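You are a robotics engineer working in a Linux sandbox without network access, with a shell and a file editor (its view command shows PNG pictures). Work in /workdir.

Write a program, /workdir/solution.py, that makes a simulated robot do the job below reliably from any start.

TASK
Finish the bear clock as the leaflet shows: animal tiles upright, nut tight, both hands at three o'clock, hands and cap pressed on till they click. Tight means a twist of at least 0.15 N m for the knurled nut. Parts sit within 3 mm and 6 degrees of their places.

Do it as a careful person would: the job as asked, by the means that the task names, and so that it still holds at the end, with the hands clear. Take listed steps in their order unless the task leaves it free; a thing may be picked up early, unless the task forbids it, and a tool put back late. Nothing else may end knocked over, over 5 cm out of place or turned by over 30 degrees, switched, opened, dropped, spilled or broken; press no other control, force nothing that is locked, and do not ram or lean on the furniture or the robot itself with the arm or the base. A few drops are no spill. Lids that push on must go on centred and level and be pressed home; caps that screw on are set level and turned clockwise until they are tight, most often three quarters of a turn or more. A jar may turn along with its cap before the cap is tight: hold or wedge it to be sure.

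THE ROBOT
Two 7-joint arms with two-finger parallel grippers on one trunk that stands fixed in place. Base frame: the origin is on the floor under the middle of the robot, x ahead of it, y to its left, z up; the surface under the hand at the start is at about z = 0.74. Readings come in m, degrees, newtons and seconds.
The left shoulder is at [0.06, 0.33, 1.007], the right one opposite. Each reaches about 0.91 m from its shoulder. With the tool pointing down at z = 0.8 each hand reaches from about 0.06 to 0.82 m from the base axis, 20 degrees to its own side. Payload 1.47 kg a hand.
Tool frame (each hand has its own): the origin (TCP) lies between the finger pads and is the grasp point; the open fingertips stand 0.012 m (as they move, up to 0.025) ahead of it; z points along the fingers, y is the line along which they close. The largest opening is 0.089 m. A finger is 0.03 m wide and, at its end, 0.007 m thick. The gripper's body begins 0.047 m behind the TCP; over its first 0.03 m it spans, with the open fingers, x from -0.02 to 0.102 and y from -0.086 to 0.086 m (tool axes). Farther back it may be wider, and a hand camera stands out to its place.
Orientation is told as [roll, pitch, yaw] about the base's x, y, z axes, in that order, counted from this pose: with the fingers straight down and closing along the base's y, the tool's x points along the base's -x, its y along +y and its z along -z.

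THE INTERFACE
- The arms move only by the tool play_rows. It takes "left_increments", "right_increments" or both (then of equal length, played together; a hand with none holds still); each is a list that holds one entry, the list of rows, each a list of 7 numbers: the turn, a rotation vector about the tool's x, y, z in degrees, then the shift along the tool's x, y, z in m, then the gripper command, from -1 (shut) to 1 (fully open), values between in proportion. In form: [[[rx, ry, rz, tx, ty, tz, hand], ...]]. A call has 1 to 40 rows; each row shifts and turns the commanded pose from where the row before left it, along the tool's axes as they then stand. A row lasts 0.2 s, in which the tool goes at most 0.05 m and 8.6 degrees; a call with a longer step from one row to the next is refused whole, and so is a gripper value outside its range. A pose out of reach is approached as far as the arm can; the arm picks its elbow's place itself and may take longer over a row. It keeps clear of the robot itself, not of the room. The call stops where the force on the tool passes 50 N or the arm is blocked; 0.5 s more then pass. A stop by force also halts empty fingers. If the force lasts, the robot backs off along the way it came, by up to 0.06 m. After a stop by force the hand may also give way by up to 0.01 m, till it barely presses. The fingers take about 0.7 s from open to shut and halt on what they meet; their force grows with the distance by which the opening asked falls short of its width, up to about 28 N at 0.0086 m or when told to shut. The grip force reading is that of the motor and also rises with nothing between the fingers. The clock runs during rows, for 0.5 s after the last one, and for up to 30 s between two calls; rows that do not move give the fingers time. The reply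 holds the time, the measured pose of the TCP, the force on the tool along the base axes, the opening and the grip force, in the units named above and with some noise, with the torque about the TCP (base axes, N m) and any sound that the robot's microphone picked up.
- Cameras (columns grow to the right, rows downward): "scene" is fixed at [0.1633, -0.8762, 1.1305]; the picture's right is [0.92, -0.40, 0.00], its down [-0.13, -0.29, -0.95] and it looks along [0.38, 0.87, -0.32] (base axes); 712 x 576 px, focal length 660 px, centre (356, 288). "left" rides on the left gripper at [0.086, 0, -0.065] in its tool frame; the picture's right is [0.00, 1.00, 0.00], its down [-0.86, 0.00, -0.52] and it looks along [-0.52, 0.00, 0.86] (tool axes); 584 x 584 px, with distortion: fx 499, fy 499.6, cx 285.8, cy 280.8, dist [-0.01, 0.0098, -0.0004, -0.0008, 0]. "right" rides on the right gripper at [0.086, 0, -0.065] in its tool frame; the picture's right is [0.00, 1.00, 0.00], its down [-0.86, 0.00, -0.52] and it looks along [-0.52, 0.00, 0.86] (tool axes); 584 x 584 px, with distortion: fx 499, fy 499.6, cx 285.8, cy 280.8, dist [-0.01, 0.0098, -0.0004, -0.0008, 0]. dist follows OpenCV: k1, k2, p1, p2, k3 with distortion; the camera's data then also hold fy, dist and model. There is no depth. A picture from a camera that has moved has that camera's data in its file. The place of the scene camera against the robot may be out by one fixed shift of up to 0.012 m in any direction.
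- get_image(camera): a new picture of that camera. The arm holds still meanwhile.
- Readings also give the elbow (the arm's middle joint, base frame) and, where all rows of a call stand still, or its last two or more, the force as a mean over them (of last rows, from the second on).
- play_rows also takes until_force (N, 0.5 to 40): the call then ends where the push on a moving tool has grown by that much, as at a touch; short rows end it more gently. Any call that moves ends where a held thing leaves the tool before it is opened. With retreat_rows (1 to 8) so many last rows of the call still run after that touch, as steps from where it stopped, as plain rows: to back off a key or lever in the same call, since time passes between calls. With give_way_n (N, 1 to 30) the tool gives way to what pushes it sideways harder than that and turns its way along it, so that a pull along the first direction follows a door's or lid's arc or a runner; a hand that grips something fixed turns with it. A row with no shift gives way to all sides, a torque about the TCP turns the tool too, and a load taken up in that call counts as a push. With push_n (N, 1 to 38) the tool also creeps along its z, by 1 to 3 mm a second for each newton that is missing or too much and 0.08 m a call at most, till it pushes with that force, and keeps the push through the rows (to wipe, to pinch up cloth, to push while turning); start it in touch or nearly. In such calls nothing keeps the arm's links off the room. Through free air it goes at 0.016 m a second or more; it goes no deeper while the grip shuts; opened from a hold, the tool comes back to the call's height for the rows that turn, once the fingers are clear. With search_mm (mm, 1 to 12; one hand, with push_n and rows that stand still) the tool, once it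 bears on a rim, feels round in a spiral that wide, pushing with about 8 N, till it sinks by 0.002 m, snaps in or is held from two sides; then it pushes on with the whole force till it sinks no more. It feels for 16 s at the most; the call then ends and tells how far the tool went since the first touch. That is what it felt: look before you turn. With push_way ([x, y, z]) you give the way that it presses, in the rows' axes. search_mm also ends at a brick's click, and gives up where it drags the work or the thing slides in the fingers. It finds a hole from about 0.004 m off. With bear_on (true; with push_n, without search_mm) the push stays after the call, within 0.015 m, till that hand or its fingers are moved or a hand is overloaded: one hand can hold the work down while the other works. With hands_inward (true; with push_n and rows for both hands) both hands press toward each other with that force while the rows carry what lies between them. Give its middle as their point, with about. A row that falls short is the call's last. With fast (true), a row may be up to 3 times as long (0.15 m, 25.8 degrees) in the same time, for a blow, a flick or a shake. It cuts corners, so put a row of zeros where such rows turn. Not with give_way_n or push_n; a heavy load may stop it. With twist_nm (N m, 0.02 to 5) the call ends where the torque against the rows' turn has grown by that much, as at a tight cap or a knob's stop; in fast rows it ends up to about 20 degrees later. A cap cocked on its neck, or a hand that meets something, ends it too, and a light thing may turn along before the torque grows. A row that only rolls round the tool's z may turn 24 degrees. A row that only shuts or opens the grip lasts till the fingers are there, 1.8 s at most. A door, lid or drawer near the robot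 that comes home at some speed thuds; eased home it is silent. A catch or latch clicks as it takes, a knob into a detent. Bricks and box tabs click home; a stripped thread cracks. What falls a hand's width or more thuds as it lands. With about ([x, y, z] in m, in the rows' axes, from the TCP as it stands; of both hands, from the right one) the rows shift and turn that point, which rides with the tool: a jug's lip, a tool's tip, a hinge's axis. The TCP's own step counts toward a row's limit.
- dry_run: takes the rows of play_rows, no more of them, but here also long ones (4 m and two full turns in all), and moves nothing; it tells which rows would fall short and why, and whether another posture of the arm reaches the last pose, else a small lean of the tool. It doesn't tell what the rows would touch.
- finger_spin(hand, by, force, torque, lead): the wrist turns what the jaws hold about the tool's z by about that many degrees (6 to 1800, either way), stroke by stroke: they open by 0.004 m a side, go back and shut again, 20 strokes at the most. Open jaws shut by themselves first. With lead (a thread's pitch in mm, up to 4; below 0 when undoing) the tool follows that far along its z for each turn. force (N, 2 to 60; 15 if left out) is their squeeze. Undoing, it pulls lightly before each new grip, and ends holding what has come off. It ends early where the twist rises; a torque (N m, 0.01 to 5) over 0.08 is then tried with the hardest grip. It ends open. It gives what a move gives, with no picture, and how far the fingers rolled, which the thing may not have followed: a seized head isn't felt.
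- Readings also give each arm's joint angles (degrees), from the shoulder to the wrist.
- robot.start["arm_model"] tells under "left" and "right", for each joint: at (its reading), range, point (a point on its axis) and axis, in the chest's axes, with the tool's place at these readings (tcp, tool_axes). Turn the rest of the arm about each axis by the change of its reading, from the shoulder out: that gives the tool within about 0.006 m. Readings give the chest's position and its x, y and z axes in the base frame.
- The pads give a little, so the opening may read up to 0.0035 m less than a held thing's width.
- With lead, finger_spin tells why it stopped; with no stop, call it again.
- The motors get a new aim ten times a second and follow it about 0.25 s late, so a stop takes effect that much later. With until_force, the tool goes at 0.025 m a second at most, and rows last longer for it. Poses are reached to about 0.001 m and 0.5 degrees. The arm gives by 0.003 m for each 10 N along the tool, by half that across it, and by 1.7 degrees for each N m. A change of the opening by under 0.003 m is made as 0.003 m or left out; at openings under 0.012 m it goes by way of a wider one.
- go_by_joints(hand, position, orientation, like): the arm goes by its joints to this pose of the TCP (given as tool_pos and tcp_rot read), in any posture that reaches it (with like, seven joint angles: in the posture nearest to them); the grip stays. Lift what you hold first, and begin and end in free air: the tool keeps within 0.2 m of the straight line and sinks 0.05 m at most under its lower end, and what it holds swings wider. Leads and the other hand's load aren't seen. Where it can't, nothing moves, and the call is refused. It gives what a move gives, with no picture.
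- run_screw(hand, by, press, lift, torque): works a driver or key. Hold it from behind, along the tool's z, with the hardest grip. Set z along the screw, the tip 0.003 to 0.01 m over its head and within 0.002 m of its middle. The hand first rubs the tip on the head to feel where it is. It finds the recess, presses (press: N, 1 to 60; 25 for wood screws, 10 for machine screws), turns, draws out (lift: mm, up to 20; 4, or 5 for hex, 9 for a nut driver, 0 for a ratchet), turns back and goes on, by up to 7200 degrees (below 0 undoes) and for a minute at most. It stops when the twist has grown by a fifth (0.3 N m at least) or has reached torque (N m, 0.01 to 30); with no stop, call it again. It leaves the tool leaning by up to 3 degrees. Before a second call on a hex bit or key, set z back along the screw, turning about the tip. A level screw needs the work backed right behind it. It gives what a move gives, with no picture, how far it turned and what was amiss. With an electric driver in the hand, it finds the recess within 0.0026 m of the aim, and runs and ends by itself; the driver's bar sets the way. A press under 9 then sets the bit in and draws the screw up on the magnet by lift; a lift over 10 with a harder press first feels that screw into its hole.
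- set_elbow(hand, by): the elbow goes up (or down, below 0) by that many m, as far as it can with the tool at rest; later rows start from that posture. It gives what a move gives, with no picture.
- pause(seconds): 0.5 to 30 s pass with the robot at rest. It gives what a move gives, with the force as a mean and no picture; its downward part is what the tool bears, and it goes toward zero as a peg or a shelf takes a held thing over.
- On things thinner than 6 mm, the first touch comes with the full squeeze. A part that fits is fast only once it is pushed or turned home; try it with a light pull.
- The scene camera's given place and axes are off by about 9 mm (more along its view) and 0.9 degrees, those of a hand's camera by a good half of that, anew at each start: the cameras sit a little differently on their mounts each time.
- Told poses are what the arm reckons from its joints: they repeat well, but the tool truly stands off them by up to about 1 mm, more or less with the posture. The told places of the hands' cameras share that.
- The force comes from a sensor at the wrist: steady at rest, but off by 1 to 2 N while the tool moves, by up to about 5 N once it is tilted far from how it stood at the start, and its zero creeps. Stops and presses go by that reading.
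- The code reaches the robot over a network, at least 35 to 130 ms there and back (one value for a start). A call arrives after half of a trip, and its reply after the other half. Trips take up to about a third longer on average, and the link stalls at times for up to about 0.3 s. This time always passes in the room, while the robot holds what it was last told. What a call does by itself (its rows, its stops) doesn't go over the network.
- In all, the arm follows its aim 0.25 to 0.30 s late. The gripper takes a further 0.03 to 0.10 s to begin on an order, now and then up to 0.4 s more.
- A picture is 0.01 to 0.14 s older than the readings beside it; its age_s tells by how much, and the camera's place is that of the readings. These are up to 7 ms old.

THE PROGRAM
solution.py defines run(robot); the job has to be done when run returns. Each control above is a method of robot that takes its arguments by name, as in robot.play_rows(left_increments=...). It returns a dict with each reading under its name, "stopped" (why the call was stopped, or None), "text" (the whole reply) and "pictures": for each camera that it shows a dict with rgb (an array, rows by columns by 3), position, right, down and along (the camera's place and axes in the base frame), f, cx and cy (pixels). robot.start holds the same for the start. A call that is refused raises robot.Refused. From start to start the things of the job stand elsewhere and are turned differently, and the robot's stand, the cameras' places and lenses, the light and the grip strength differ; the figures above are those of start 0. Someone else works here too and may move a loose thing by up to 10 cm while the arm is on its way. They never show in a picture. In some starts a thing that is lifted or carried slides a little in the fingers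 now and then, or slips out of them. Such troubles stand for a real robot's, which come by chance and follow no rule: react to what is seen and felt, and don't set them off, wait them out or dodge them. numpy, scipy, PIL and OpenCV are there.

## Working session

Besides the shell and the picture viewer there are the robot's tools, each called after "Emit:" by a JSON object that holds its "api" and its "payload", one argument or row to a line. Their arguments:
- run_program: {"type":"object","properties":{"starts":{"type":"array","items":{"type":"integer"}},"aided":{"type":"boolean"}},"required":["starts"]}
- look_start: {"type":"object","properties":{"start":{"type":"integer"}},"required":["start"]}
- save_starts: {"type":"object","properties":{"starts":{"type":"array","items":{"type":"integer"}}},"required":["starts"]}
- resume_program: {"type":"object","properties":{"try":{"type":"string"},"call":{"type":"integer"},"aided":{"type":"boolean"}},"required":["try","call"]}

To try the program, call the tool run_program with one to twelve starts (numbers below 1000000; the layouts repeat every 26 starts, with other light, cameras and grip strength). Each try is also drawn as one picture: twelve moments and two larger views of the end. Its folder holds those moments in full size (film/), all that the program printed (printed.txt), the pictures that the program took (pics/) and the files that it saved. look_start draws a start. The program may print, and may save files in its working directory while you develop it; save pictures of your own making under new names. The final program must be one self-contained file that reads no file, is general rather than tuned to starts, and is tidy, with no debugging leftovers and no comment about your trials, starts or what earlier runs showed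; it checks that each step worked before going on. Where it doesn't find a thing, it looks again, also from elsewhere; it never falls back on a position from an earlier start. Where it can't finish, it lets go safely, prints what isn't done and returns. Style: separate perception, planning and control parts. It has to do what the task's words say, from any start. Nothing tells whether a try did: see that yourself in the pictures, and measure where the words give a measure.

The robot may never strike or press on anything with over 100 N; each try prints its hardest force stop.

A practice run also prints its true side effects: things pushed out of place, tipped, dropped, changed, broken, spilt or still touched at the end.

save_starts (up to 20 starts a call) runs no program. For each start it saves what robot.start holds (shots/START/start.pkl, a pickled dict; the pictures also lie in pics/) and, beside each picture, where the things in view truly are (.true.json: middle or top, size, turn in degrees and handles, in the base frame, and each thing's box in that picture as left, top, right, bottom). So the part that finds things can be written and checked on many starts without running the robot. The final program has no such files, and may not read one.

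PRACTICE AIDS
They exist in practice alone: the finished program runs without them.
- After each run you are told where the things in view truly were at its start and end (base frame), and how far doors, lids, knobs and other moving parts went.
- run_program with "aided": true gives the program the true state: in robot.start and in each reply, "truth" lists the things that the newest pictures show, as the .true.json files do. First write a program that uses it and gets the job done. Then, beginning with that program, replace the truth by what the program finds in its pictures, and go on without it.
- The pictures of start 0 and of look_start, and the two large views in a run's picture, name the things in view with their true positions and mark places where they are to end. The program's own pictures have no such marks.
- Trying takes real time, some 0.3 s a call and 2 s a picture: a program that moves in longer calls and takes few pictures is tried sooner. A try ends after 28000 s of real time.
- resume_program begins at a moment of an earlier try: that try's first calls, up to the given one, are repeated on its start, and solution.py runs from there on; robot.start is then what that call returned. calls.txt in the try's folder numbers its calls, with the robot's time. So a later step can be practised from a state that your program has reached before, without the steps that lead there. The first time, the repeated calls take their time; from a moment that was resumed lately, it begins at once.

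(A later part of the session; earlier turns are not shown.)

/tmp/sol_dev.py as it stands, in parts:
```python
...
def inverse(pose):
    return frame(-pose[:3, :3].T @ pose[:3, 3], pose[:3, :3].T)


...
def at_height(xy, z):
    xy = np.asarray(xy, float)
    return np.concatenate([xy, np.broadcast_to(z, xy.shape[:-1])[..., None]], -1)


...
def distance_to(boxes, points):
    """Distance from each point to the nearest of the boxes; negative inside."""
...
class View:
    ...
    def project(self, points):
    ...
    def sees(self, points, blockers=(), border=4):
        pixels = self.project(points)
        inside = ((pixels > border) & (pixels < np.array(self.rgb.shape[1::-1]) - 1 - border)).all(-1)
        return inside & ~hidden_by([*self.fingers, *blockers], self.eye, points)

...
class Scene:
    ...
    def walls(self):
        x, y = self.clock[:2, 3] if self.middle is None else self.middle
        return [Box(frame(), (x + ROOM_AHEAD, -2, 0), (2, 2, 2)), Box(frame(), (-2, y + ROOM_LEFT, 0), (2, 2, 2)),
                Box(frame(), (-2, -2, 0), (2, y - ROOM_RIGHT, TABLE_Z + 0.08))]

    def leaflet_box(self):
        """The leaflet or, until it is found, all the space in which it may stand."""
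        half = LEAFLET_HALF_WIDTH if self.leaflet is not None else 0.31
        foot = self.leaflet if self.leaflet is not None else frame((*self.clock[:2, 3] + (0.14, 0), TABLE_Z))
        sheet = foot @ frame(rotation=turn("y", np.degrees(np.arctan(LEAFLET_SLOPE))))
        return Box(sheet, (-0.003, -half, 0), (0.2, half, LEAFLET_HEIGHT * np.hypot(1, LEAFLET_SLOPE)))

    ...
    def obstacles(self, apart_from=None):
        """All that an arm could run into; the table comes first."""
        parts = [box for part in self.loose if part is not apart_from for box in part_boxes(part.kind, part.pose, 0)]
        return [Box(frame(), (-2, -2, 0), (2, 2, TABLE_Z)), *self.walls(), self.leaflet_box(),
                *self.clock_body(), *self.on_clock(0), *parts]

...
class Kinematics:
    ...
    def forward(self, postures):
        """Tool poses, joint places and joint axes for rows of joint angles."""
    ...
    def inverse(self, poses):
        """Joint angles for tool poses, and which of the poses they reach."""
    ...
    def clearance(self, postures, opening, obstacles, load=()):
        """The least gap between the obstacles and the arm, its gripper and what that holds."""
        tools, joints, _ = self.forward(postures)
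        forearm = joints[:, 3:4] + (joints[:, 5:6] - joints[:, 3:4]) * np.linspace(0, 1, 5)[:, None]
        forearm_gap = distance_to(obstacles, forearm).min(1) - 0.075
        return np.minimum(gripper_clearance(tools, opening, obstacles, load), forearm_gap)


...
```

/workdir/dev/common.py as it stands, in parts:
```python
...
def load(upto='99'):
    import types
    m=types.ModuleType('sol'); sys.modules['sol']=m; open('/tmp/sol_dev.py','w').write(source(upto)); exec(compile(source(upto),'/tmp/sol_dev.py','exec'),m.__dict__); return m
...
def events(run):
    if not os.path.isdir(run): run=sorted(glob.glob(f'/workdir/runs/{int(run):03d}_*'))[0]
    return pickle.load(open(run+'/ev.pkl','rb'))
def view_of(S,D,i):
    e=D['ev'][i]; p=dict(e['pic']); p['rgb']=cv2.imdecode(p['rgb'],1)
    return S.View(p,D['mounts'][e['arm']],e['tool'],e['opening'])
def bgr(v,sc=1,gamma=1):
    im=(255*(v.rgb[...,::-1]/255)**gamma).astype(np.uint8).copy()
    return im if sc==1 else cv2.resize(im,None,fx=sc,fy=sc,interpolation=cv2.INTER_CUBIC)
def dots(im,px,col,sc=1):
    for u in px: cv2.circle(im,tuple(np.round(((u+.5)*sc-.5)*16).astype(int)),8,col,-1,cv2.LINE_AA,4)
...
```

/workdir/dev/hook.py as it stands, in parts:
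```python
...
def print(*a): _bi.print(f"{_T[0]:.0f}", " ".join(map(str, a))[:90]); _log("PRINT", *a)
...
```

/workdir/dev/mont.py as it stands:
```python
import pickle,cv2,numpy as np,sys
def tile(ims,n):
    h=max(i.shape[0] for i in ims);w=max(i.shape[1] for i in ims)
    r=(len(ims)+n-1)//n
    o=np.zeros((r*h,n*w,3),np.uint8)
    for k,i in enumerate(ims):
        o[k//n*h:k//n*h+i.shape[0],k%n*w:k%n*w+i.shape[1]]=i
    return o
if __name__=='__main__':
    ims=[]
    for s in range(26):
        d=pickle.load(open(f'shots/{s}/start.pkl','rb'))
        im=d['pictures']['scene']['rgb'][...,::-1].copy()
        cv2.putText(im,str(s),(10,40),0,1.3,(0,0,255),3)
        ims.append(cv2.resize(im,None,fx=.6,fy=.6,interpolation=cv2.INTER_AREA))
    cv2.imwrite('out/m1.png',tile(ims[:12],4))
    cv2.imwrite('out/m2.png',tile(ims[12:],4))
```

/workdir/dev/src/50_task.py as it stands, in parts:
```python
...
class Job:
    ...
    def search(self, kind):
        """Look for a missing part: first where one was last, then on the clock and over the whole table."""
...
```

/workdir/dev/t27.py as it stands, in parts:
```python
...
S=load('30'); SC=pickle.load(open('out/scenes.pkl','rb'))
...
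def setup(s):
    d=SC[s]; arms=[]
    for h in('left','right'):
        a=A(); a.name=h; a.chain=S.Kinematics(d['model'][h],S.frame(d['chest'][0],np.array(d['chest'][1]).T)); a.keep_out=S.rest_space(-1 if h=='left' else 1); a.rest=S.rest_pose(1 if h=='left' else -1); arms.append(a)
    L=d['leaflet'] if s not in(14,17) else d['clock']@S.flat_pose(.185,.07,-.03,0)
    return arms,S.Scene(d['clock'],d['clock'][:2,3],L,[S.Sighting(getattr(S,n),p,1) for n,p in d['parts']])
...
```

Emit:
{"api": "run_program", "payload": {
  "starts": [2037,14,2021,2030,7,45]
}}

```text
start 2037: the program ran to its end; ended at 824 s after 379 calls; force stops 0; side effects: none; picture: runs/050_start2037/film.png
truly, at the start (base frame, m): cow hour tile middle [0.549, 0.156, 0.747], turned 105.0 degrees; flower tile middle [0.411, 0.179, 0.747], turned 43.0 degrees; hen hour tile middle [0.565, -0.278, 0.747], turned 29.0 degrees; flower tile middle [0.637, 0.131, 0.747], turned -86.0 degrees; piglet hour tile middle [0.57, -0.223, 0.747], turned -28.0 degrees; flower tile middle [0.463, 0.094, 0.747], turned -173.0 degrees; flower tile middle [0.638, -0.26, 0.747], turned -111.0 degrees; panda hour tile middle [0.658, 0.195, 0.747], turned 104.0 degrees; flower tile middle [0.743, -0.253, 0.747], turned -26.0 degrees; flower tile middle [0.686, 0.136, 0.747], turned -22.0 degrees; flower tile middle [0.727, -0.308, 0.747], turned -125.0 degrees; rosette middle [0.6, 0.275, 0.744], turned -63.0 degrees; knurled nut middle [0.58, 0.351, 0.746], turned -13.0 degrees; short clock hand middle [0.616, -0.408, 0.745], turned -147.0 degrees; long clock hand middle [0.722, -0.383, 0.745], turned -48.0 degrees; centre cap middle [0.759, 0.139, 0.746], turned 166.0 degrees
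truly, at the end (base frame, m): cow hour tile middle [0.634, -0.147, 0.772], turned -90.0 degrees; flower tile middle [0.469, -0.22, 0.747], turned -103.0 degrees; hen hour tile middle [0.739, -0.043, 0.772], turned -90.0 degrees; flower tile middle [0.637, 0.131, 0.747], turned -86.0 degrees; piglet hour tile middle [0.528, -0.042, 0.772], turned -90.0 degrees; flower tile middle [0.463, 0.094, 0.747], turned -173.0 degrees; flower tile middle [0.686, -0.134, 0.772], turned -90.0 degrees; panda hour tile middle [0.633, 0.063, 0.772], turned -90.0 degrees; flower tile middle [0.724, -0.095, 0.772], turned 0.0 degrees; flower tile middle [0.686, 0.136, 0.747], turned -22.0 degrees; flower tile middle [0.727, -0.308, 0.747], turned -125.0 degrees; rosette middle [0.633, -0.043, 0.774], turned -90.0 degrees; knurled nut middle [0.633, -0.042, 0.785], turned -123.0 degrees; short clock hand middle [0.616, -0.408, 0.745], turned -147.0 degrees; long clock hand middle [0.722, -0.383, 0.745], turned -48.0 degrees; centre cap middle [0.759, 0.139, 0.746], turned 166.0 degrees
100 dropped knurled nut
118   stray lean 0 q 0.93 z 776
292 knurled nut DONE
311 dropped panda tile
334   stray lean 0 q 0.95 z 777
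367 panda tile DONE
387 dropped cow tile
408   stray lean 91 q 0.87 z 785
460 cow tile: it has slid in the fingers
495 cow tile DONE
511 dropped hen tile
531   stray lean 89 q 0.72 z 785
580 hen tile DONE
595 dropped piglet tile
615   stray lean 88 q 0.71 z 785
660 piglet tile DONE
676 dropped pink flower tile
698   stray lean 90 q 0.86 z 785
741 pink flower tile DONE
757 dropped yellow flower tile
778   stray lean 89 q 0.92 z 784
821 yellow flower tile DONE
824 Not done: blue flower tile, green flower tile, pink flower tile, yellow flower tile, blue 
sim time 824.3 calls 379

start 14: the program ran to its end; ended at 1136 s after 509 calls; force stops 0; side effects: none; picture: runs/050_start14/film.png
truly, at the start (base frame, m): cow hour tile middle [0.482, 0.13, 0.747], turned -75.0 degrees; flower tile middle [0.439, -0.08, 0.747], turned -41.0 degrees; flower tile middle [0.453, 0.24, 0.747], turned -63.0 degrees; hen hour tile middle [0.484, -0.255, 0.747], turned -160.0 degrees; flower tile middle [0.568, 0.161, 0.747], turned 151.0 degrees; piglet hour tile middle [0.544, -0.231, 0.747], turned -80.0 degrees; flower tile middle [0.613, 0.25, 0.747], turned 168.0 degrees; flower tile middle [0.634, -0.276, 0.747], turned -68.0 degrees; panda hour tile middle [0.639, 0.154, 0.747], turned -161.0 degrees; flower tile middle [0.686, -0.212, 0.747], turned -22.0 degrees; flower tile middle [0.725, 0.149, 0.747], turned -88.0 degrees; flower tile middle [0.747, -0.3, 0.747], turned 179.0 degrees; rosette middle [0.628, 0.401, 0.744], turned 8.0 degrees; knurled nut middle [0.703, 0.283, 0.746], turned -33.0 degrees; short clock hand middle [0.489, -0.39, 0.745], turned -71.0 degrees; long clock hand middle [0.562, -0.384, 0.745], turned 127.0 degrees
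truly, at the end (base frame, m): cow hour tile middle [0.633, -0.147, 0.772], turned -90.0 degrees; flower tile middle [0.439, -0.08, 0.747], turned -41.0 degrees; flower tile middle [0.599, -0.013, 0.777], turned -30.0 degrees; hen hour tile middle [0.739, -0.042, 0.772], turned -90.0 degrees; flower tile middle [0.713, -0.051, 0.782], turned -174.0 degrees; piglet hour tile middle [0.528, -0.041, 0.772], turned -90.0 degrees; flower tile middle [0.613, 0.25, 0.747], turned 168.0 degrees; flower tile middle [0.685, -0.133, 0.772], turned -90.0 degrees; panda hour tile middle [0.633, 0.063, 0.772], turned -90.0 degrees; flower tile middle [0.724, -0.094, 0.772], turned 0.0 degrees; flower tile middle [0.725, 0.149, 0.747], turned -88.0 degrees; flower tile middle [0.747, -0.3, 0.747], turned 179.0 degrees; rosette middle [0.633, -0.042, 0.774], turned -45.0 degrees; knurled nut middle [0.633, -0.042, 0.785], turned -115.0 degrees; short clock hand middle [0.489, -0.39, 0.745], turned -71.0 degrees; long clock hand middle [0.562, -0.384, 0.745], turned 127.0 degrees
105 dropped knurled nut
123   stray lean 0 q 0.92 z 776
142 knurled nut: it slipped out of the fingers
160   stray lean 0 q 0.89 z 776
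203   stray lean 0 q 0.89 z 746
227 knurled nut: it has slid in the fingers
252   stray lean 0 q 0.9 z 746
432 knurled nut DONE
452 dropped panda tile
544   stray lean 91 q 0.69 z 785
544   clearing True
590   stray lean 91 q 0.88 z 755
648 panda tile DONE
663 dropped cow tile
708   stray lean 89 q 0.71 z 784
756 cow tile DONE
771 dropped hen tile
792   stray lean 89 q 0.75 z 785
792   clearing True
837   stray lean 89 q 0.89 z 755
883 hen tile DONE
900 dropped piglet tile
919   stray lean 89 q 0.67 z 785
919   clearing True
963   stray lean 89 q 0.7 z 754
1007 piglet tile DONE
1023 dropped pink flower tile
1042   stray lean 0 q 0.89 z 777
1068 pink flower tile DONE
1086 dropped yellow flower tile
1105   stray lean 28 q 0.87 z 783
1133 yellow flower tile DONE
1136 Not done: blue flower tile, green flower tile, pink flower tile, yellow flower tile, blue 
sim time 1135.7 calls 509

start 2021: the program ran to its end; ended at 954 s after 437 calls; force stops 0; side effects: none; picture: runs/050_start2021/film.png
truly, at the start (base frame, m): cow hour tile middle [0.651, 0.107, 0.747], turned -174.0 degrees; flower tile middle [0.545, -0.283, 0.747], turned -45.0 degrees; flower tile middle [0.603, 0.096, 0.747], turned -99.0 degrees; hen hour tile middle [0.535, -0.36, 0.747], turned 50.0 degrees; flower tile middle [0.787, 0.176, 0.747], turned -92.0 degrees; piglet hour tile middle [0.693, -0.276, 0.747], turned 101.0 degrees; flower tile middle [0.571, 0.156, 0.747], turned -72.0 degrees; flower tile middle [0.638, -0.349, 0.747], turned 86.0 degrees; panda hour tile middle [0.718, 0.176, 0.747], turned -139.0 degrees; flower tile middle [0.771, -0.266, 0.747], turned -49.0 degrees; flower tile middle [0.91, 0.206, 0.747], turned -148.0 degrees; flower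 tile middle [0.845, -0.332, 0.747], turned -68.0 degrees; rosette middle [0.506, 0.201, 0.744], turned -64.0 degrees; knurled nut middle [0.712, 0.325, 0.746], turned -134.0 degrees; short clock hand middle [0.481, -0.429, 0.745], turned -10.0 degrees; long clock hand middle [0.666, -0.477, 0.745], turned -40.0 degrees
truly, at the end (base frame, m): cow hour tile middle [0.684, -0.197, 0.772], turned -90.0 degrees; flower tile middle [0.545, -0.283, 0.747], turned -45.0 degrees; flower tile middle [0.603, 0.096, 0.747], turned -99.0 degrees; hen hour tile middle [0.788, -0.092, 0.772], turned -90.0 degrees; flower tile middle [0.787, 0.176, 0.747], turned -92.0 degrees; piglet hour tile middle [0.579, -0.092, 0.772], turned -90.0 degrees; flower tile middle [0.571, 0.156, 0.747], turned -72.0 degrees; flower tile middle [0.736, -0.183, 0.772], turned -180.0 degrees; panda hour tile middle [0.683, 0.013, 0.772], turned -90.0 degrees; flower tile middle [0.774, -0.145, 0.772], turned 90.0 degrees; flower tile middle [0.91, 0.206, 0.747], turned -148.0 degrees; flower tile middle [0.845, -0.332, 0.747], turned -68.0 degrees; rosette middle [0.683, -0.092, 0.774], turned -90.0 degrees; knurled nut middle [0.683, -0.092, 0.785], turned -145.0 degrees; short clock hand middle [0.481, -0.429, 0.745], turned -10.0 degrees; long clock hand middle [0.666, -0.477, 0.745], turned -40.0 degrees
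114 dropped knurled nut
130   stray lean 0 q 0.94 z 776
306 knurled nut DONE
326 dropped panda tile
347   stray lean 90 q 0.65 z 785
395   stray lean 175 q 0.53 z 753
448 panda tile: it has slid in the fingers
484 panda tile DONE
499 dropped cow tile
518   stray lean 91 q 0.75 z 784
596 cow tile DONE
613 dropped hen tile
632   stray lean 89 q 0.74 z 785
681 hen tile DONE
697 dropped piglet tile
717   stray lean 91 q 0.68 z 785
773 piglet tile DONE
793 dropped pink flower tile
811   stray lean 88 q 0.81 z 784
811   clearing True
857   stray lean 89 q 0.87 z 755
896 pink flower tile DONE
912 dropped yellow flower tile
930   stray lean 0 q 0.92 z 777
951 yellow flower tile DONE
954 Not done: blue flower tile, green flower tile, pink flower tile, yellow flower tile, blue 
sim time 953.6 calls 437

start 2030: the program ran to its end; ended at 806 s after 371 calls; force stops 0; side effects: none; picture: runs/050_start2030/film.png
truly, at the start (base frame, m): cow hour tile middle [0.529, 0.294, 0.747], turned 18.0 degrees; flower tile middle [0.444, -0.19, 0.747], turned 18.0 degrees; flower tile middle [0.442, 0.325, 0.747], turned 88.0 degrees; hen hour tile middle [0.566, -0.139, 0.747], turned -123.0 degrees; flower tile middle [0.73, 0.313, 0.747], turned -104.0 degrees; piglet hour tile middle [0.633, -0.119, 0.747], turned -75.0 degrees; flower tile middle [0.565, -0.219, 0.747], turned 68.0 degrees; panda hour tile middle [0.6, 0.269, 0.747], turned 132.0 degrees; flower tile middle [0.698, -0.12, 0.747], turned -117.0 degrees; flower tile middle [0.659, 0.314, 0.747], turned -100.0 degrees; flower tile middle [0.666, -0.22, 0.747], turned -122.0 degrees; rosette middle [0.641, 0.395, 0.744], turned 48.0 degrees; knurled nut middle [0.679, 0.482, 0.746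], turned -145.0 degrees; short clock hand middle [0.489, -0.261, 0.745], turned -137.0 degrees; long clock hand middle [0.828, -0.255, 0.745], turned -55.0 degrees; centre cap middle [0.807, 0.425, 0.746], turned 63.0 degrees
truly, at the end (base frame, m): cow hour tile middle [0.633, -0.047, 0.772], turned -90.0 degrees; flower tile middle [0.442, 0.325, 0.747], turned 88.0 degrees; hen hour tile middle [0.738, 0.059, 0.772], turned -90.0 degrees; flower tile middle [0.716, 0.309, 0.747], turned 96.0 degrees; piglet hour tile middle [0.529, 0.059, 0.772], turned -90.0 degrees; flower tile middle [0.659, 0.253, 0.747], turned -25.0 degrees; flower tile middle [0.686, -0.032, 0.772], turned 90.0 degrees; panda hour tile middle [0.633, 0.163, 0.772], turned -90.0 degrees; flower tile middle [0.724, 0.006, 0.772], turned -180.0 degrees; flower tile middle [0.659, 0.314, 0.747], turned -100.0 degrees; flower tile middle [0.666, -0.22, 0.747], turned -122.0 degrees; rosette middle [0.632, 0.058, 0.774], turned -1.0 degrees; knurled nut middle [0.633, 0.058, 0.785], turned -175.0 degrees; short clock hand middle [0.489, -0.261, 0.745], turned -137.0 degrees; long clock hand middle [0.828, -0.255, 0.745], turned -55.0 degrees; centre cap middle [0.807, 0.425, 0.746], turned 63.0 degrees
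104 dropped knurled nut
122   stray lean 0 q 0.9 z 776
289 knurled nut DONE
305 dropped panda tile
327   stray lean 91 q 0.61 z 785
379 panda tile DONE
383 cow tile it no longer lies as it did
408 cow tile DONE
422 dropped hen tile
452   stray lean 92 q 0.6 z 784
508 hen tile DONE
528 dropped piglet tile
548   stray lean 89 q 0.76 z 785
592 piglet tile DONE
610 dropped pink flower tile
628   stray lean 91 q 0.81 z 784
628   clearing True
669   stray lean 92 q 0.89 z 755
714 pink flower tile DONE
730 dropped yellow flower tile
749   stray lean 88 q 0.87 z 784
802 yellow flower tile DONE
806 Not done: blue flower tile, green flower tile, pink flower tile, yellow flower tile, blue 
sim time 805.5 calls 371

start 7: the program ran to its end; ended at 1139 s after 507 calls; force stops 0; side effects: none; picture: runs/050_start7/film.png
truly, at the start (base frame, m): cow hour tile middle [0.512, 0.069, 0.747], turned -120.0 degrees; flower tile middle [0.512, -0.163, 0.747], turned -171.0 degrees; flower tile middle [0.575, 0.24, 0.747], turned -27.0 degrees; hen hour tile middle [0.531, -0.258, 0.747], turned -86.0 degrees; flower tile middle [0.653, 0.136, 0.747], turned -63.0 degrees; piglet hour tile middle [0.659, -0.212, 0.747], turned -66.0 degrees; flower tile middle [0.559, 0.166, 0.747], turned -111.0 degrees; flower tile middle [0.681, -0.308, 0.747], turned -55.0 degrees; panda hour tile middle [0.735, 0.132, 0.747], turned -118.0 degrees; flower tile middle [0.738, -0.229, 0.747], turned 60.0 degrees; flower tile middle [0.839, 0.21, 0.747], turned -165.0 degrees; flower tile middle [0.794, -0.245, 0.747], turned -28.0 degrees; rosette middle [0.586, 0.409, 0.744], turned -136.0 degrees; knurled nut middle [0.727, 0.406, 0.746], turned 24.0 degrees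; short clock hand middle [0.475, -0.431, 0.745], turned -69.0 degrees; long clock hand middle [0.622, -0.402, 0.745], turned 133.0 degrees
truly, at the end (base frame, m): cow hour tile middle [0.683, -0.147, 0.772], turned -90.0 degrees; flower tile middle [0.512, -0.163, 0.747], turned -171.0 degrees; flower tile middle [0.575, 0.24, 0.747], turned -27.0 degrees; hen hour tile middle [0.788, -0.042, 0.772], turned -90.0 degrees; flower tile middle [0.735, -0.133, 0.772], turned -90.0 degrees; piglet hour tile middle [0.578, -0.042, 0.772], turned -90.0 degrees; flower tile middle [0.559, 0.166, 0.747], turned -111.0 degrees; flower tile middle [0.684, 0.232, 0.747], turned -91.0 degrees; panda hour tile middle [0.683, 0.062, 0.772], turned -90.0 degrees; flower tile middle [0.773, -0.094, 0.772], turned -179.0 degrees; flower tile middle [0.839, 0.21, 0.747], turned -165.0 degrees; flower tile middle [0.794, -0.245, 0.747], turned -28.0 degrees; rosette middle [0.683, -0.042, 0.774], turned 175.0 degrees; knurled nut middle [0.683, -0.042, 0.785], turned -80.0 degrees; short clock hand middle [0.475, -0.431, 0.745], turned -69.0 degrees; long clock hand middle [0.622, -0.402, 0.745], turned 133.0 degrees
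107 dropped knurled nut
125   stray lean 0 q 0.93 z 776
307 knurled nut DONE
546 dropped panda tile
565   stray lean 90 q 0.85 z 785
611 panda tile DONE
627 dropped cow tile
649   stray lean 90 q 0.73 z 785
700   stray lean 180 q 0.99 z 748
751   stray lean 89 q 0.91 z 755
803 cow tile DONE
812 hen tile the fingers closed to 0 mm
860 hen tile DONE
877 dropped piglet tile
895   stray lean 88 q 0.67 z 784
934 piglet tile DONE
950 dropped pink flower tile
967   stray lean 88 q 0.76 z 784
967   clearing True
1011   stray lean 89 q 0.91 z 755
1054 pink flower tile DONE
1071 dropped yellow flower tile
1089   stray lean 91 q 0.84 z 784
1136 yellow flower tile DONE
1138 Not done: blue flower tile, green flower tile, pink flower tile, yellow flower tile, blue 
sim time 1138.5 calls 507

start 45: the program ran to its end; ended at 1080 s after 484 calls; force stops 0; side effects: none; picture: runs/050_start45/film.png
truly, at the start (base frame, m): cow hour tile middle [0.651, 0.107, 0.747], turned -174.0 degrees; flower tile middle [0.545, -0.283, 0.747], turned -45.0 degrees; flower tile middle [0.603, 0.096, 0.747], turned -99.0 degrees; hen hour tile middle [0.535, -0.36, 0.747], turned 50.0 degrees; flower tile middle [0.787, 0.176, 0.747], turned -92.0 degrees; piglet hour tile middle [0.693, -0.276, 0.747], turned 101.0 degrees; flower tile middle [0.571, 0.156, 0.747], turned -72.0 degrees; flower tile middle [0.638, -0.349, 0.747], turned 86.0 degrees; panda hour tile middle [0.718, 0.176, 0.747], turned -139.0 degrees; flower tile middle [0.771, -0.266, 0.747], turned -49.0 degrees; flower tile middle [0.91, 0.206, 0.747], turned -148.0 degrees; flower tile middle [0.845, -0.332, 0.747], turned -68.0 degrees; rosette middle [0.506, 0.201, 0.744], turned -64.0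 degrees; knurled nut middle [0.712, 0.325, 0.746], turned -134.0 degrees; short clock hand middle [0.481, -0.429, 0.745], turned -10.0 degrees; long clock hand middle [0.666, -0.477, 0.745], turned -40.0 degrees
truly, at the end (base frame, m): cow hour tile middle [0.683, -0.196, 0.772], turned -90.0 degrees; flower tile middle [0.545, -0.283, 0.747], turned -45.0 degrees; flower tile middle [0.603, 0.096, 0.747], turned -99.0 degrees; hen hour tile middle [0.788, -0.092, 0.772], turned -90.0 degrees; flower tile middle [0.787, 0.176, 0.747], turned -92.0 degrees; piglet hour tile middle [0.577, -0.092, 0.772], turned -90.0 degrees; flower tile middle [0.571, 0.156, 0.747], turned -72.0 degrees; flower tile middle [0.735, -0.183, 0.772], turned -90.0 degrees; panda hour tile middle [0.683, 0.013, 0.772], turned -90.0 degrees; flower tile middle [0.774, -0.145, 0.772], turned 90.0 degrees; flower tile middle [0.91, 0.206, 0.747], turned -148.0 degrees; flower tile middle [0.845, -0.332, 0.747], turned -68.0 degrees; rosette middle [0.683, -0.092, 0.774], turned -90.0 degrees; knurled nut middle [0.683, -0.092, 0.785], turned 124.0 degrees; short clock hand middle [0.481, -0.429, 0.745], turned -10.0 degrees; long clock hand middle [0.666, -0.477, 0.745], turned -40.0 degrees
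104 knurled nut the fingers closed to 0 mm
120   stray lean 0 q 0.89 z 746
166   stray lean 0 q 0.9 z 746
342 knurled nut DONE
364 dropped panda tile
390   stray lean 89 q 0.78 z 785
390   clearing True
442   stray lean 89 q 0.95 z 755
492 panda tile DONE
511 dropped cow tile
532   stray lean 92 q 0.71 z 785
532   clearing True
583   stray lean 91 q 0.91 z 755
603 cow tile: the left arm stopped on its way: stopped in row 15 (left hand): the arm was bloc
658 cow tile DONE
674 dropped hen tile
693   stray lean 91 q 0.79 z 785
774 hen tile DONE
789 dropped piglet tile
811   stray lean 89 q 0.76 z 785
860 piglet tile DONE
882 dropped pink flower tile
903   stray lean 89 q 0.88 z 785
903   clearing True
944   stray lean 89 q 0.88 z 754
986 pink flower tile DONE
1002 dropped yellow flower tile
1024   stray lean 91 q 0.9 z 785
1077 yellow flower tile DONE
1080 Not done: blue flower tile, green flower tile, pink flower tile, yellow flower tile, blue 
sim time 1080.0 calls 484
```

```bash
cd /workdir; grep -B14 -A8 "PRINT cow tile: the left arm stopped" runs/050_start45/log.txt | cut -c1-420; echo; awk '$1>305 && $1<530' runs/050_start7/log.txt | grep -E "suspect|PLAN|PRINT|parts" | cut -c1-170 | head -50
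```

```text
 579.7 #211 l go_by_   [492.7 241.  861.7] F [-0.1, 0.5, 0.4] Mz -0.03 w 0.0889 J [ 10  -4   2 146   1  23  -1]  
 579.7 #212 picture 59 left pose-aim [-0.08  0.2  -0.1  -0.13 -0.2   0.11]
 582.6 #213 l go_by_   [497.9 229.1 861.3] F [-0.3, 0.5, 0.4] Mz -0.04 w 0.0889 J [ 11   3   7 134 -23  42  93]  
 582.6 #214 picture 60 left pose-aim [-0.68  0.6   0.16  0.04 -0.1   0.21]
 582.6 STRAY cow tile [503.61 239.43 754.94] 91 0.91
 582.6 PRINT   stray lean 91 q 0.91 z 755
 582.6 PLAN cow tile False ('left', array([503.51, 246.43]), 'tilt', 89, 'cost', np.float64(0.89)) 0.2s
 591.7 #215 l play_r 1  [498.  229.3 861.4] F [-0.2, 0.4, 0.3] Mz -0.03 w 0.0399 J [ 11   3   7 133 -22  42  93]  
 595.9 #216 l go_by_   [503.5 230.8 811.3] F [0.0, 0.5, 0.6] Mz -0.01 w 0.0399 J [  8  12   4 131  -1  37 -76]  
 595.9 #217 picture 61 left pose-aim [-0.37  0.23  0.36 -0.1  -0.    0.08]
 597.2 #218 l play_r 2  [503.2 229.7 784.3] F [-0.2, 0.3, 0.4] Mz -0.01 w 0.0399 J [ 12  15   1 132   0  33 -76]  
 598.7 #219 l play_r 4 {'until_force': 5} [503.7 230.  766.6] F [0.1, 0.5, 0.5] Mz 0.0 w 0.0399 J [ 12  18   1 132   0  30 -76]  
 599.8 #220 l play_r 1  [503.6 230.  766.5] F [-0.1, 0.5, 0.5] Mz -0.01 w 0.0287 J [ 12  18   1 132   0  30 -76]  
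 603.3 #221 l play_r 16  [698.  251.1 788.6] F [-0.2, 0.8, 0.6] Mz 0.03 w 0.0287 J [ -22   58   20   74   39   67 -120] {'the left forearm leant on something, up to 26 N': '', 'stops so far': 1} stopped in row 15 (left hand): the arm was blocked (forearm on something outside); the commanded pose is now the measured one
 603.3 PRINT cow tile: the left arm stopped on its way: stopped in row 15 (left hand): the arm was blocked (forearm on something outside); the commanded pose is now the measured one
 603.3    BY JOINTS
 604.4 #222 l play_r 3  [694.6 248.5 792.8] F [-0.1, 0.6, 0.8] Mz 0.02 w 0.0287 J [ -22   57   21   75   39   68 -119] {'the left forearm leant on something, up to 30 N': '', 'stops so far': 2} stopped in row 2 (left hand): the arm was blocked; the commanded pose is now the measured one
 605.7 #223 l play_r 1  [694.4 248.4 792.8] F [-0.1, 0.8, 0.9] Mz 0.02 w 0.0395 J [ -22   57   21   75   39   68 -119] {'the left forearm leant on something, up to 4 N': '', 'stops so far': 2} 
 606.8 #224 l play_r 3  [694.5 248.1 802.1] F [-0.2, 0.9, 0.8] Mz 0.02 w 0.0395 J [ -22   56   21   75   39   68 -119] {'the left forearm leant on something, up to 15 N': '', 'stops so far': 3} stopped in row 2 (left hand): the arm was blocked; the commanded pose is now the measured one
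 608.1 #225 l play_r 1  [694.4 248.  802. ] F [-0.2, 1.0, 0.7] Mz 0.02 w 0.0889 J [ -22   56   21   75   39   68 -119] {'stops so far': 3} 
 611.3 #226 l go_by_   [667.8 -81.6 973.1] F [-0.3, 0.7, 0.8] Mz -0.04 w 0.0889 J [34 36  0 75  0 44  0] {'stops so far': 3} 
 611.3 #227 picture 62 left pose-aim [-0.35 -0.12 -0.14  0.16 -0.2   0.09]
 611.3    clock [-0.08 -0.28 -0.13 -0.01  0.   -0.02]

 306.8 PRINT knurled nut DONE
 311.4    parts 0.8s ['cow t 511.9 68.9 -30 q0.90']
 311.4    suspect panda tile None 6.9s
 321.9    parts 0.8s ['cow t 512.5 68.9 -30 q0.95', 'blue  513.6 -164.0 9 q0.91']
 321.9    suspect panda tile (array([583.25,  31.15, 754.49]), 88, 0.45) 6.5s
 345.8    parts 0.7s []
 345.8    suspect panda tile (array([611.5 , -31.88, 784.36]), 90, 0.56) 5.5s
 365.0    parts 0.7s ['cow t 512.3 69.4 -30 q0.93', 'blue  513.5 -163.3 9 q0.93']
 365.0    suspect panda tile (array([266.81, -13.47, 754.45]), 90, 0.53) 7.1s
 389.2    parts 0.7s ['blue  512.5 -163.5 9 q0.84', 'yello 652.8 135.7 27 q0.92']
 389.2    suspect panda tile (array([685.2 , -53.71, 784.32]), 91, 0.53) 7.2s
 411.6    parts 0.6s ['cow t 512.3 70.6 -30 q0.90', 'green 559.5 167.6 70 q0.96', 'pink  575.1 241.7 63 q0.89']
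 411.6    suspect panda tile (array([267.39, 106.76, 754.48]), 90, 0.58) 6.5s
 436.4    parts 0.9s ['blue  512.8 -162.2 9 q0.93', 'hen t 531.3 -257.6 4 q0.97']
 436.4    suspect panda tile (array([ 272.4 , -150.19,  754.47]), 90, 0.75) 6.5s
 460.5    parts 0.6s []
 460.5    suspect panda tile (array([694.71, -32.67, 784.3 ]), 87, 0.62) 6.7s
 480.3    parts 0.6s ['pigle 660.6 -213.1 24 q0.84', 'pink  738.9 -229.8 60 q0.99']
 480.3    suspect panda tile (array([684.58, -30.96, 784.27]), 94, 0.64) 5.9s
 504.9    parts 0.7s ['cow t 511.8 68.8 -30 q0.89', 'yello 652.7 135.4 27 q0.95']
 504.9    suspect panda tile (array([687.98, -31.28, 784.33]), 91, 0.47) 6.2s
 528.4    parts 0.7s ['cow t 512.6 70.1 -30 q0.86', 'green 559.5 167.0 70 q0.94', 'pink  575.1 241.1 63 q0.99', 'yello 653.1 136.6 27 q0.93', 'panda 735.2 133.0 -28 q1.00
 528.4    suspect panda tile None 0.0s
```

```bash
cd /workdir; cat dev/src/40_control.py
```

```text
# ======================================================================================
# Control: one arm
# ======================================================================================

FINGERS_DOWN = np.diag([-1.0, 1.0, -1.0])        # the tool's axes when roll, pitch and yaw read zero
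MOST_ROWS = 40
ARM_GIVE = 0.0007                                # m that the aim runs ahead of the tool for each newton of push


class Link:
    """The robot and its latest readings."""

    def __init__(self, robot):
        self.robot = robot
        self.readings = robot.start
        self.clicked = False                     # whether a click has been heard since this was last cleared

    def call(self, control, **arguments):
        try:
            self.readings = getattr(self.robot, control)(**arguments)
        except self.robot.Refused as refusal:
            raise Trouble(f"{control} was refused: {refusal}") from refusal
        self.clicked |= any(sound in str(self.readings.get("heard")) for sound in ("snap", "click"))
        return self.readings

    def picture(self, camera):
        return self.robot.get_image(camera=camera)["pictures"][camera]


class Arm:
    """One arm with its gripper and camera. `aim` is the pose that its rows have commanded so far."""

    def __init__(self, link, name):
        self.link, self.name = link, name
        start = link.robot.start
        side = 1 if name == "left" else -1
        chest = frame(start["chest position"], np.transpose(start["chest axes"]))
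        self.chain = Kinematics(start["arm_model"][name], chest)
        self.rest, self.keep_out = rest_pose(side), rest_space(-side)
        self.mount = np.eye(4)
        self.aim = self.pose
        self.jaw = self.opening
        self.load = None                         # a sighting, in the tool's frame, of what the fingers hold

    def reading(self, name):
        return np.array(self.link.readings[f"{self.name}_{name}"], float)

    @property
    def pose(self):
        return frame(self.reading("tool_pos"), turn("xyz", self.reading("tcp_rot")) @ FINGERS_DOWN)

    @property
    def opening(self):
        return float(self.reading("width"))

    def look(self):
        return View(self.link.picture(self.name), self.mount, self.pose, self.opening)

    def play(self, poses, **options):
        """Run through the poses, one per row. Tells why the rows ended early, or None."""
        grip = float(np.clip(2 * self.jaw / FULL_OPENING - 1, -1, 1))
        for first in range(0, len(poses), MOST_ROWS):
            path = [self.aim, *poses[first:first + MOST_ROWS]]
            steps = [inverse(a) @ b for a, b in zip(path, path[1:])]
            rows = [[*np.round(Rotation.from_matrix(step[:3, :3]).as_rotvec(degrees=True), 5).tolist(),
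                     *np.round(step[:3, 3], 7).tolist(), grip] for step in steps]
            stopped = self.link.call("play_rows", **{f"{self.name}_increments": [rows]}, **options)["stopped"]
            self.aim = self.pose if stopped else path[-1]
            if stopped and "left the tool" in stopped and self.load:
                raise Trouble("it slipped out of the fingers")
            if stopped:
                return stopped
        return None

    def follow(self, poses):
        """Run through poses in free air."""
        goal = poses[-1]
        stopped = self.play(poses)
        if stopped and "left the tool" in stopped:                       # empty fingers have lifted off something
            stopped = self.play([*paced(self.aim, goal), goal])
        if stopped:
            raise Trouble(f"the {self.name} arm stopped on its way: {stopped}")
        astray = np.linalg.norm(self.pose[:3, 3] - goal[:3, 3]) > 0.002 or angle_between(self.pose, goal) > 1.2
        self.aim = between(goal, self.pose, 1.0 if astray else 0.2)

    def glide(self, goal):
        """Move a short, straight way through free air, and come to rest."""
        self.follow([*paced(self.aim, goal), goal])

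    def rise(self, height):
        self.glide(shifted(self.aim, z=height))

    def lower(self, goal, force, stride=0.002):
        """Go to the goal until something pushes back. Tells how far above the goal the tool has stayed."""
        if self.play(paced(self.aim, goal, stride, 2.0), until_force=force):
            self.aim = shifted(goal, z=self.pose[2, 3] - goal[2, 3])
        return self.pose[2, 3] - goal[2, 3]

    def push(self, force, **search):
        """Push straight down, and then take the push off again."""
        if not self.play([self.aim] * 5, push_n=force, push_way=(-self.aim[2, :3]).tolist(), **search):
            slack = shifted(self.aim, z=self.pose[2, 3] - self.aim[2, 3])
            self.aim = shifted(slack, z=-ARM_GIVE * force)
            self.play([slack])

    def spin(self, degrees, twist, pitch):
        """Screw on what the fingers hold; they end open. Tells whether it has taken the twist."""
        reply = self.link.call("finger_spin", hand=self.name, by=degrees, force=15, torque=twist, lead=pitch)
        self.aim, self.jaw = self.pose, self.opening
        return "torque" in str(reply["stopped"])

    def set_jaw(self, opening):
        if abs(opening - self.jaw) > MM:
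            self.jaw = opening
            self.play([self.aim])

    def swing(self, posture):
        """Go by the joints to a posture."""
        pose = self.chain.forward(np.array([posture]))[0][0]
        angles = Rotation.from_matrix(pose[:3, :3] @ FINGERS_DOWN).as_euler("xyz", degrees=True)
        stopped = self.link.call("go_by_joints", hand=self.name, position=pose[:3, 3].tolist(),
                                 orientation=angles.tolist(), like=np.asarray(posture).tolist())["stopped"]
        self.aim = self.pose if stopped else pose
        if stopped:
            raise Trouble(f"the {self.name} arm stopped on its way: {stopped}")

    def go_to_rest(self):
        """From any posture: bring the elbow upright, away from the walls, and then draw the hand back."""
        roll = np.clip(self.reading("joint angles")[6], -150, 150)
        for posture in self.chain.inverse(np.array([self.pose, self.rest]))[0]:
            self.swing([*posture[:6], roll])
```

```bash
cd /workdir; grep -l "leant" runs/*/log.txt; ls runs/*/log.txt | wc -l; cat > dev/t44.py <<'EOF'
from t27 import *
D=events('runs/050_start45'); e=D['ev'][61]
arms,_=setup(45%26); sc=S.Scene(e['clock'],e['clock'][:2,3],e['leaflet'],[],[]); ch=arms[0].chain
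print(sc.clock[:3,3], sc.leaflet[:3,3], 'wall y',sc.middle[1]+S.ROOM_LEFT)
J=np.array([[-22,58,20,74,39,67,-120.]]); T,P,_=ch.forward(J); np.set_printoptions(precision=3); print(T[0][:3,3],T[0][:3,2]); print(P[0])
Q,ok=ch.inverse(T); print(Q); print(ch.forward(Q)[1][0])
for q in (J,Q): print([round(ch.clearance(q,.029,[o])[0],3) for o in sc.obstacles()[:5]])
EOF
OMP_NUM_THREADS=1 python dev/t44.py
python - <<'EOF'
import glob,re,numpy as np
# elbow swivel (joint 3) seen in rows, by size
v=[]
for f in glob.glob('/workdir/runs/0[2-5]*/log.txt'):
    for l in open(f):
        m=re.search(r' ([lr]) play_r .* J \[([-\d ]+)\]',l)
        if m: v.append([m[1]=='l',*map(int,m[2].split())])
v=np.array(v); print(len(v)); print(np.percentile(np.abs(v[:,3]),(50,90,99,99.9,100)))
for lo in (0,20,30,40): s=v[np.abs(v[:,5])>=lo]; print('J5>=',lo,len(s),np.percentile(np.abs(s[:,3]),(50,90,99,100)))
EOF
```

```text
runs/017_start14/log.txt
runs/050_start45/log.txt
119
[ 0.68 -0.09  0.77] [ 0.87 -0.08  0.74] wall y 0.5277516686310925
[0.698 0.254 0.785] [-0.011 -0.803 -0.596]
[[0.06  0.33  1.007]
 [0.06  0.33  1.007]
 [0.29  0.423 1.162]
 [0.321 0.416 1.12 ]
 [0.636 0.43  0.964]
 [0.636 0.43  0.964]
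 [0.699 0.375 0.875]]
[[  -9.368   56.425    0.      72.602   55.056   74.652 -125.966]]
[[0.06  0.33  1.007]
 [0.06  0.33  1.007]
 [0.301 0.37  1.169]
 [0.329 0.375 1.125]
 [0.64  0.426 0.97 ]
 [0.64  0.426 0.97 ]
 [0.699 0.375 0.875]]
[np.float64(0.018), np.float64(0.309), np.float64(0.023), np.float64(0.888), np.float64(0.187)]
[np.float64(0.018), np.float64(0.309), np.float64(0.027), np.float64(0.888), np.float64(0.187)]
8095
[ 4. 24. 48. 60. 62.]
J5>= 0 8095 [ 4. 24. 48. 62.]
J5>= 20 1671 [20.  36.  43.3 53. ]
J5>= 30 917 [21. 36. 42. 50.]
J5>= 40 496 [18.   29.   37.05 39.  ]
```

```bash
cd /workdir; grep -m2 "leant" runs/017_start14/log.txt | cut -c1-330; cat > dev/t45.py <<'EOF'
from t27 import *
import re
R=[]
for f in sorted(glob.glob('/workdir/runs/0[1-5]*/log.txt')):
    run=os.path.dirname(f); n=int(os.path.basename(run)[:3])
    if n<17: continue
    s=int(run.split('start')[1])%26; arms,sc=setup(s)
    for h in 'lr':
        J=[]; T=[]
        for l in open(f):
            m=re.search(r' ([lr]) (play_r|go_by_) .* J \[([-\d ]+)\]',l)
            if m and m[1]==h and float(l.split()[0])>6: J.append(list(map(float,m[3].split()))); T.append(l.split()[0])
        if not J: continue
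        _,P,_=arms[h=='r'].chain.forward(np.array(J))
        fore=P[:,3:4]+(P[:,5:6]-P[:,3:4])*np.linspace(0,1,5)[:,None]
        for name,o in (('walls',sc.walls()[:2]),('leaflet',[sc.leaflet_box()])):
            g=S.distance_to(o,fore).min(1); i=g.argmin(); R.append((name,round(g[i]*1e3),os.path.basename(run),h,T[i],J[i]))
for name in ('walls','leaflet'):
    r=sorted(x for x in R if x[0]==name); print(len(r))
    for x in r[:14]: print(x)
EOF
OMP_NUM_THREADS=1 python dev/t45.py
```

```text
   1.7 #1 l go_by_   [ 513.9  277.1 1043.5] F [0.1, -0.3, 0.0] Mz 0.0 w 0.0889 J [  96  -40  -72  110  -31   81 -141] {'the left forearm leant on something, up to 51 N': '', 'stops so far': 1} stopped (left hand): the arm was blocked; the commanded pose is now the measured one
165
('walls', 72, '021_start14', 'l', '329.5', [-31.0, 57.0, 26.0, 74.0, 34.0, 70.0, -121.0])
('walls', 85, '049_start3', 'l', '217.4', [-22.0, 69.0, 12.0, 65.0, 58.0, 83.0, -133.0])
('walls', 93, '050_start2037', 'l', '434.1', [-21.0, 78.0, 15.0, 49.0, 55.0, 86.0, -126.0])
('walls', 101, '050_start45', 'l', '603.3', [-22.0, 58.0, 20.0, 74.0, 39.0, 67.0, -120.0])
('walls', 113, '025_start75', 'l', '101.3', [-13.0, 62.0, 3.0, 46.0, 22.0, 62.0, -72.0])
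('walls', 124, '021_start3', 'l', '156.5', [-33.0, 49.0, 25.0, 100.0, 46.0, 62.0, -136.0])
('walls', 130, '019_start50', 'l', '48.2', [36.0, -31.0, 1.0, 151.0, 2.0, 32.0, -1.0])
('walls', 138, '050_start2021', 'l', '545.3', [-16.0, 49.0, 13.0, 89.0, 52.0, 51.0, -120.0])
('walls', 148, '025_start65', 'l', '111.2', [-4.0, 41.0, 0.0, 84.0, 0.0, 55.0, 99.0])
('walls', 154, '019_start39', 'l', '97.3', [-4.0, 42.0, 1.0, 83.0, -1.0, 56.0, -81.0])
('walls', 155, '025_start67', 'l', '64.5', [-16.0, 58.0, 2.0, 63.0, 9.0, 54.0, -63.0])
('walls', 156, '050_start7', 'l', '95.4', [-10.0, 48.0, -1.0, 82.0, 18.0, 45.0, 107.0])
('walls', 158, '019_start40', 'l', '64.2', [-8.0, 33.0, 0.0, 103.0, 0.0, 44.0, -66.0])
('walls', 159, '019_start41', 'l', '63.4', [-15.0, 55.0, 1.0, 61.0, 9.0, 59.0, -63.0])
165
('leaflet', 206, '034_start1014', 'l', '156.7', [1.0, 68.0, -2.0, 52.0, -18.0, 38.0, 42.0])
('leaflet', 210, '022_start52', 'l', '637.3', [1.0, 67.0, -2.0, 53.0, -18.0, 38.0, 42.0])
('leaflet', 220, '025_start64', 'l', '62.7', [-5.0, 73.0, 3.0, 48.0, 27.0, 26.0, -44.0])
('leaflet', 220, '025_start69', 'r', '495.0', [2.0, 72.0, 3.0, 50.0, 29.0, 27.0, -49.0])
('leaflet', 221, '019_start43', 'r', '409.4', [2.0, 72.0, 3.0, 49.0, 30.0, 28.0, -50.0])
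('leaflet', 231, '025_start68', 'l', '614.4', [-5.0, 62.0, 0.0, 57.0, -8.0, 54.0, 44.0])
('leaflet', 234, '019_start42', 'l', '552.5', [-5.0, 62.0, -1.0, 57.0, -7.0, 54.0, 43.0])
('leaflet', 234, '023_start42', 'l', '168.9', [-5.0, 62.0, -1.0, 57.0, -6.0, 54.0, 43.0])
('leaflet', 235, '022_start62', 'l', '265.9', [-1.0, 74.0, 3.0, 42.0, 30.0, 45.0, -65.0])
('leaflet', 237, '022_start61', 'l', '654.2', [13.0, 62.0, 0.0, 57.0, 9.0, 56.0, -53.0])
('leaflet', 240, '019_start50', 'r', '417.1', [3.0, 51.0, 0.0, 75.0, 1.0, 55.0, 102.0])
('leaflet', 245, '019_start46', 'l', '556.5', [5.0, 65.0, 3.0, 55.0, 7.0, 42.0, -25.0])
('leaflet', 246, '022_start60', 'r', '564.7', [10.0, 78.0, -4.0, 42.0, -36.0, 20.0, 52.0])
('leaflet', 248, '021_start14', 'l', '419.8', [19.0, 66.0, 1.0, 47.0, -17.0, 76.0, -55.0])
```

```bash
cd /workdir; ls runs/050_start45/film; python - <<'EOF'
import cv2,numpy as np,json,glob
ims=[]
for r in ('050_start45','050_start14'):
    f=f'runs/{r}/pics/000_scene.png'; im=cv2.imread(f); p=json.load(open(f[:-4]+'.json'))
    R=np.array([p['right'],p['down'],p['along']]); o=np.array(p['position'])
    def pr(x): l=R@(np.array(x)-o); return (int(p['cx']+p['f']*l[0]/l[2]),int(p['cy']+p['f']*l[1]/l[2]))
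    cx,cy={'050_start45':(.683,-.092),'050_start14':(.633,-.042)}[r]
    cv2.line(im,pr((cx-.39,cy+.62,.74)),pr((cx+.39,cy+.62,.74)),(0,0,255),1); cv2.line(im,pr((cx+.39,cy+.62,.74)),pr((cx+.39,cy+.62,1.2)),(0,0,255),1)
    cv2.line(im,pr((cx-.39,cy+.62,.74)),pr((cx-.39,cy-.5,.74)),(0,0,255),1)
    ims.append(im)
cv2.imwrite('out/a.png',np.hstack(ims))
EOF
```

```text
00_0s.png
01_25s.png
02_64s.png
03_88s.png
04_114s.png
05_166s.png
06_339s.png
07_436s.png
08_544s.png
09_675s.png
10_877s.png
11_1080s.png
```

View /workdir/out/a.png

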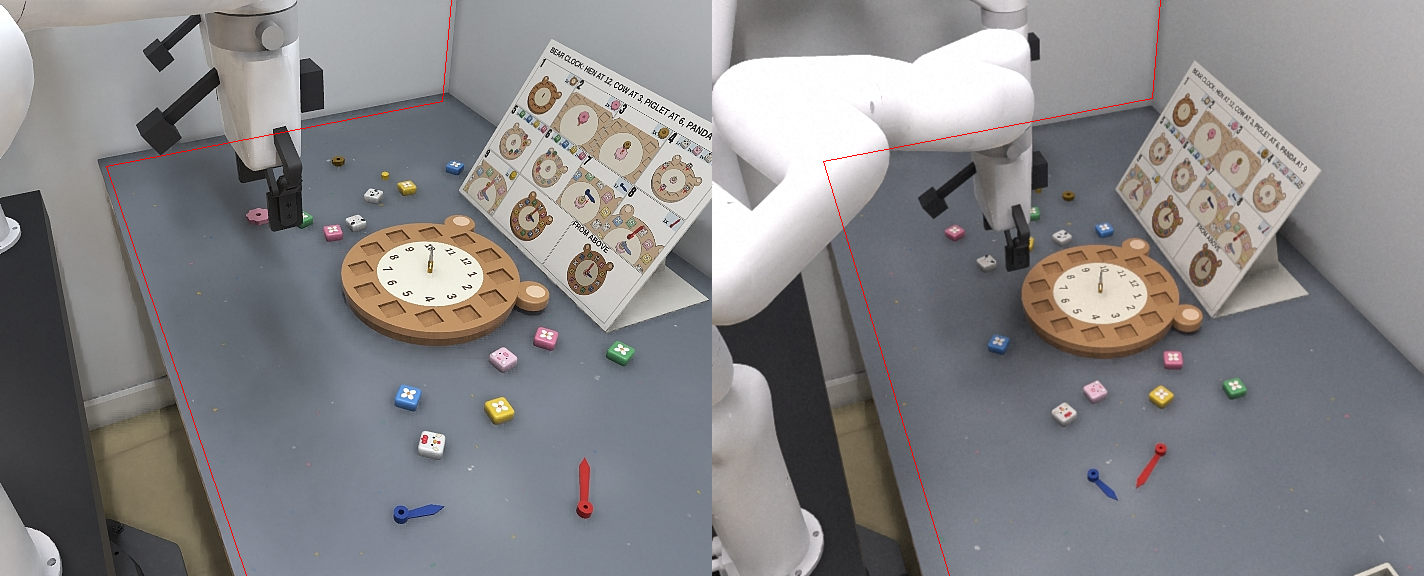

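```bash
cd /workdir; cat > dev/t46.py <<'EOF'
from common import *
S=load('30'); ims=[]
for run in ('050_start45','050_start14','050_start2037','050_start7'):
    D=events('runs/'+run); best=[]
    for i,e in enumerate(D['ev']):
        if e['arm']!='left' or i<12: continue
        v=view_of(S,D,i); c=D['ev'][-1]['clock']
        line=S.at_height(np.stack([c[0,3]+np.linspace(-.39,.39,60),np.full(60,c[1,3]+.62)],1),S.TABLE_Z)
        best.append((v.sees(line).sum(),i))
    n,i=max(best); v=view_of(S,D,i); im=bgr(v)
    for dy,col in ((0,(0,0,255)),(-.03,(0,255,0)),(.03,(255,0,0))): dots(im,v.project(line+(0,dy,0)),col)
    print(run,n,i,c[:2,3]*1e3); ims.append(cv2.resize(im,None,fx=.7,fy=.7))
cv2.imwrite('out/a.png',tile(ims,4))
EOF
OMP_NUM_THREADS=1 python dev/t46.py
```

```text
050_start45 6 19 [683.56 -93.43]
050_start14 0 142 [631.33 -40.51]
050_start2037 0 47 [632.71 -42.83]
050_start7 0 146 [682.33 -42.77]
```

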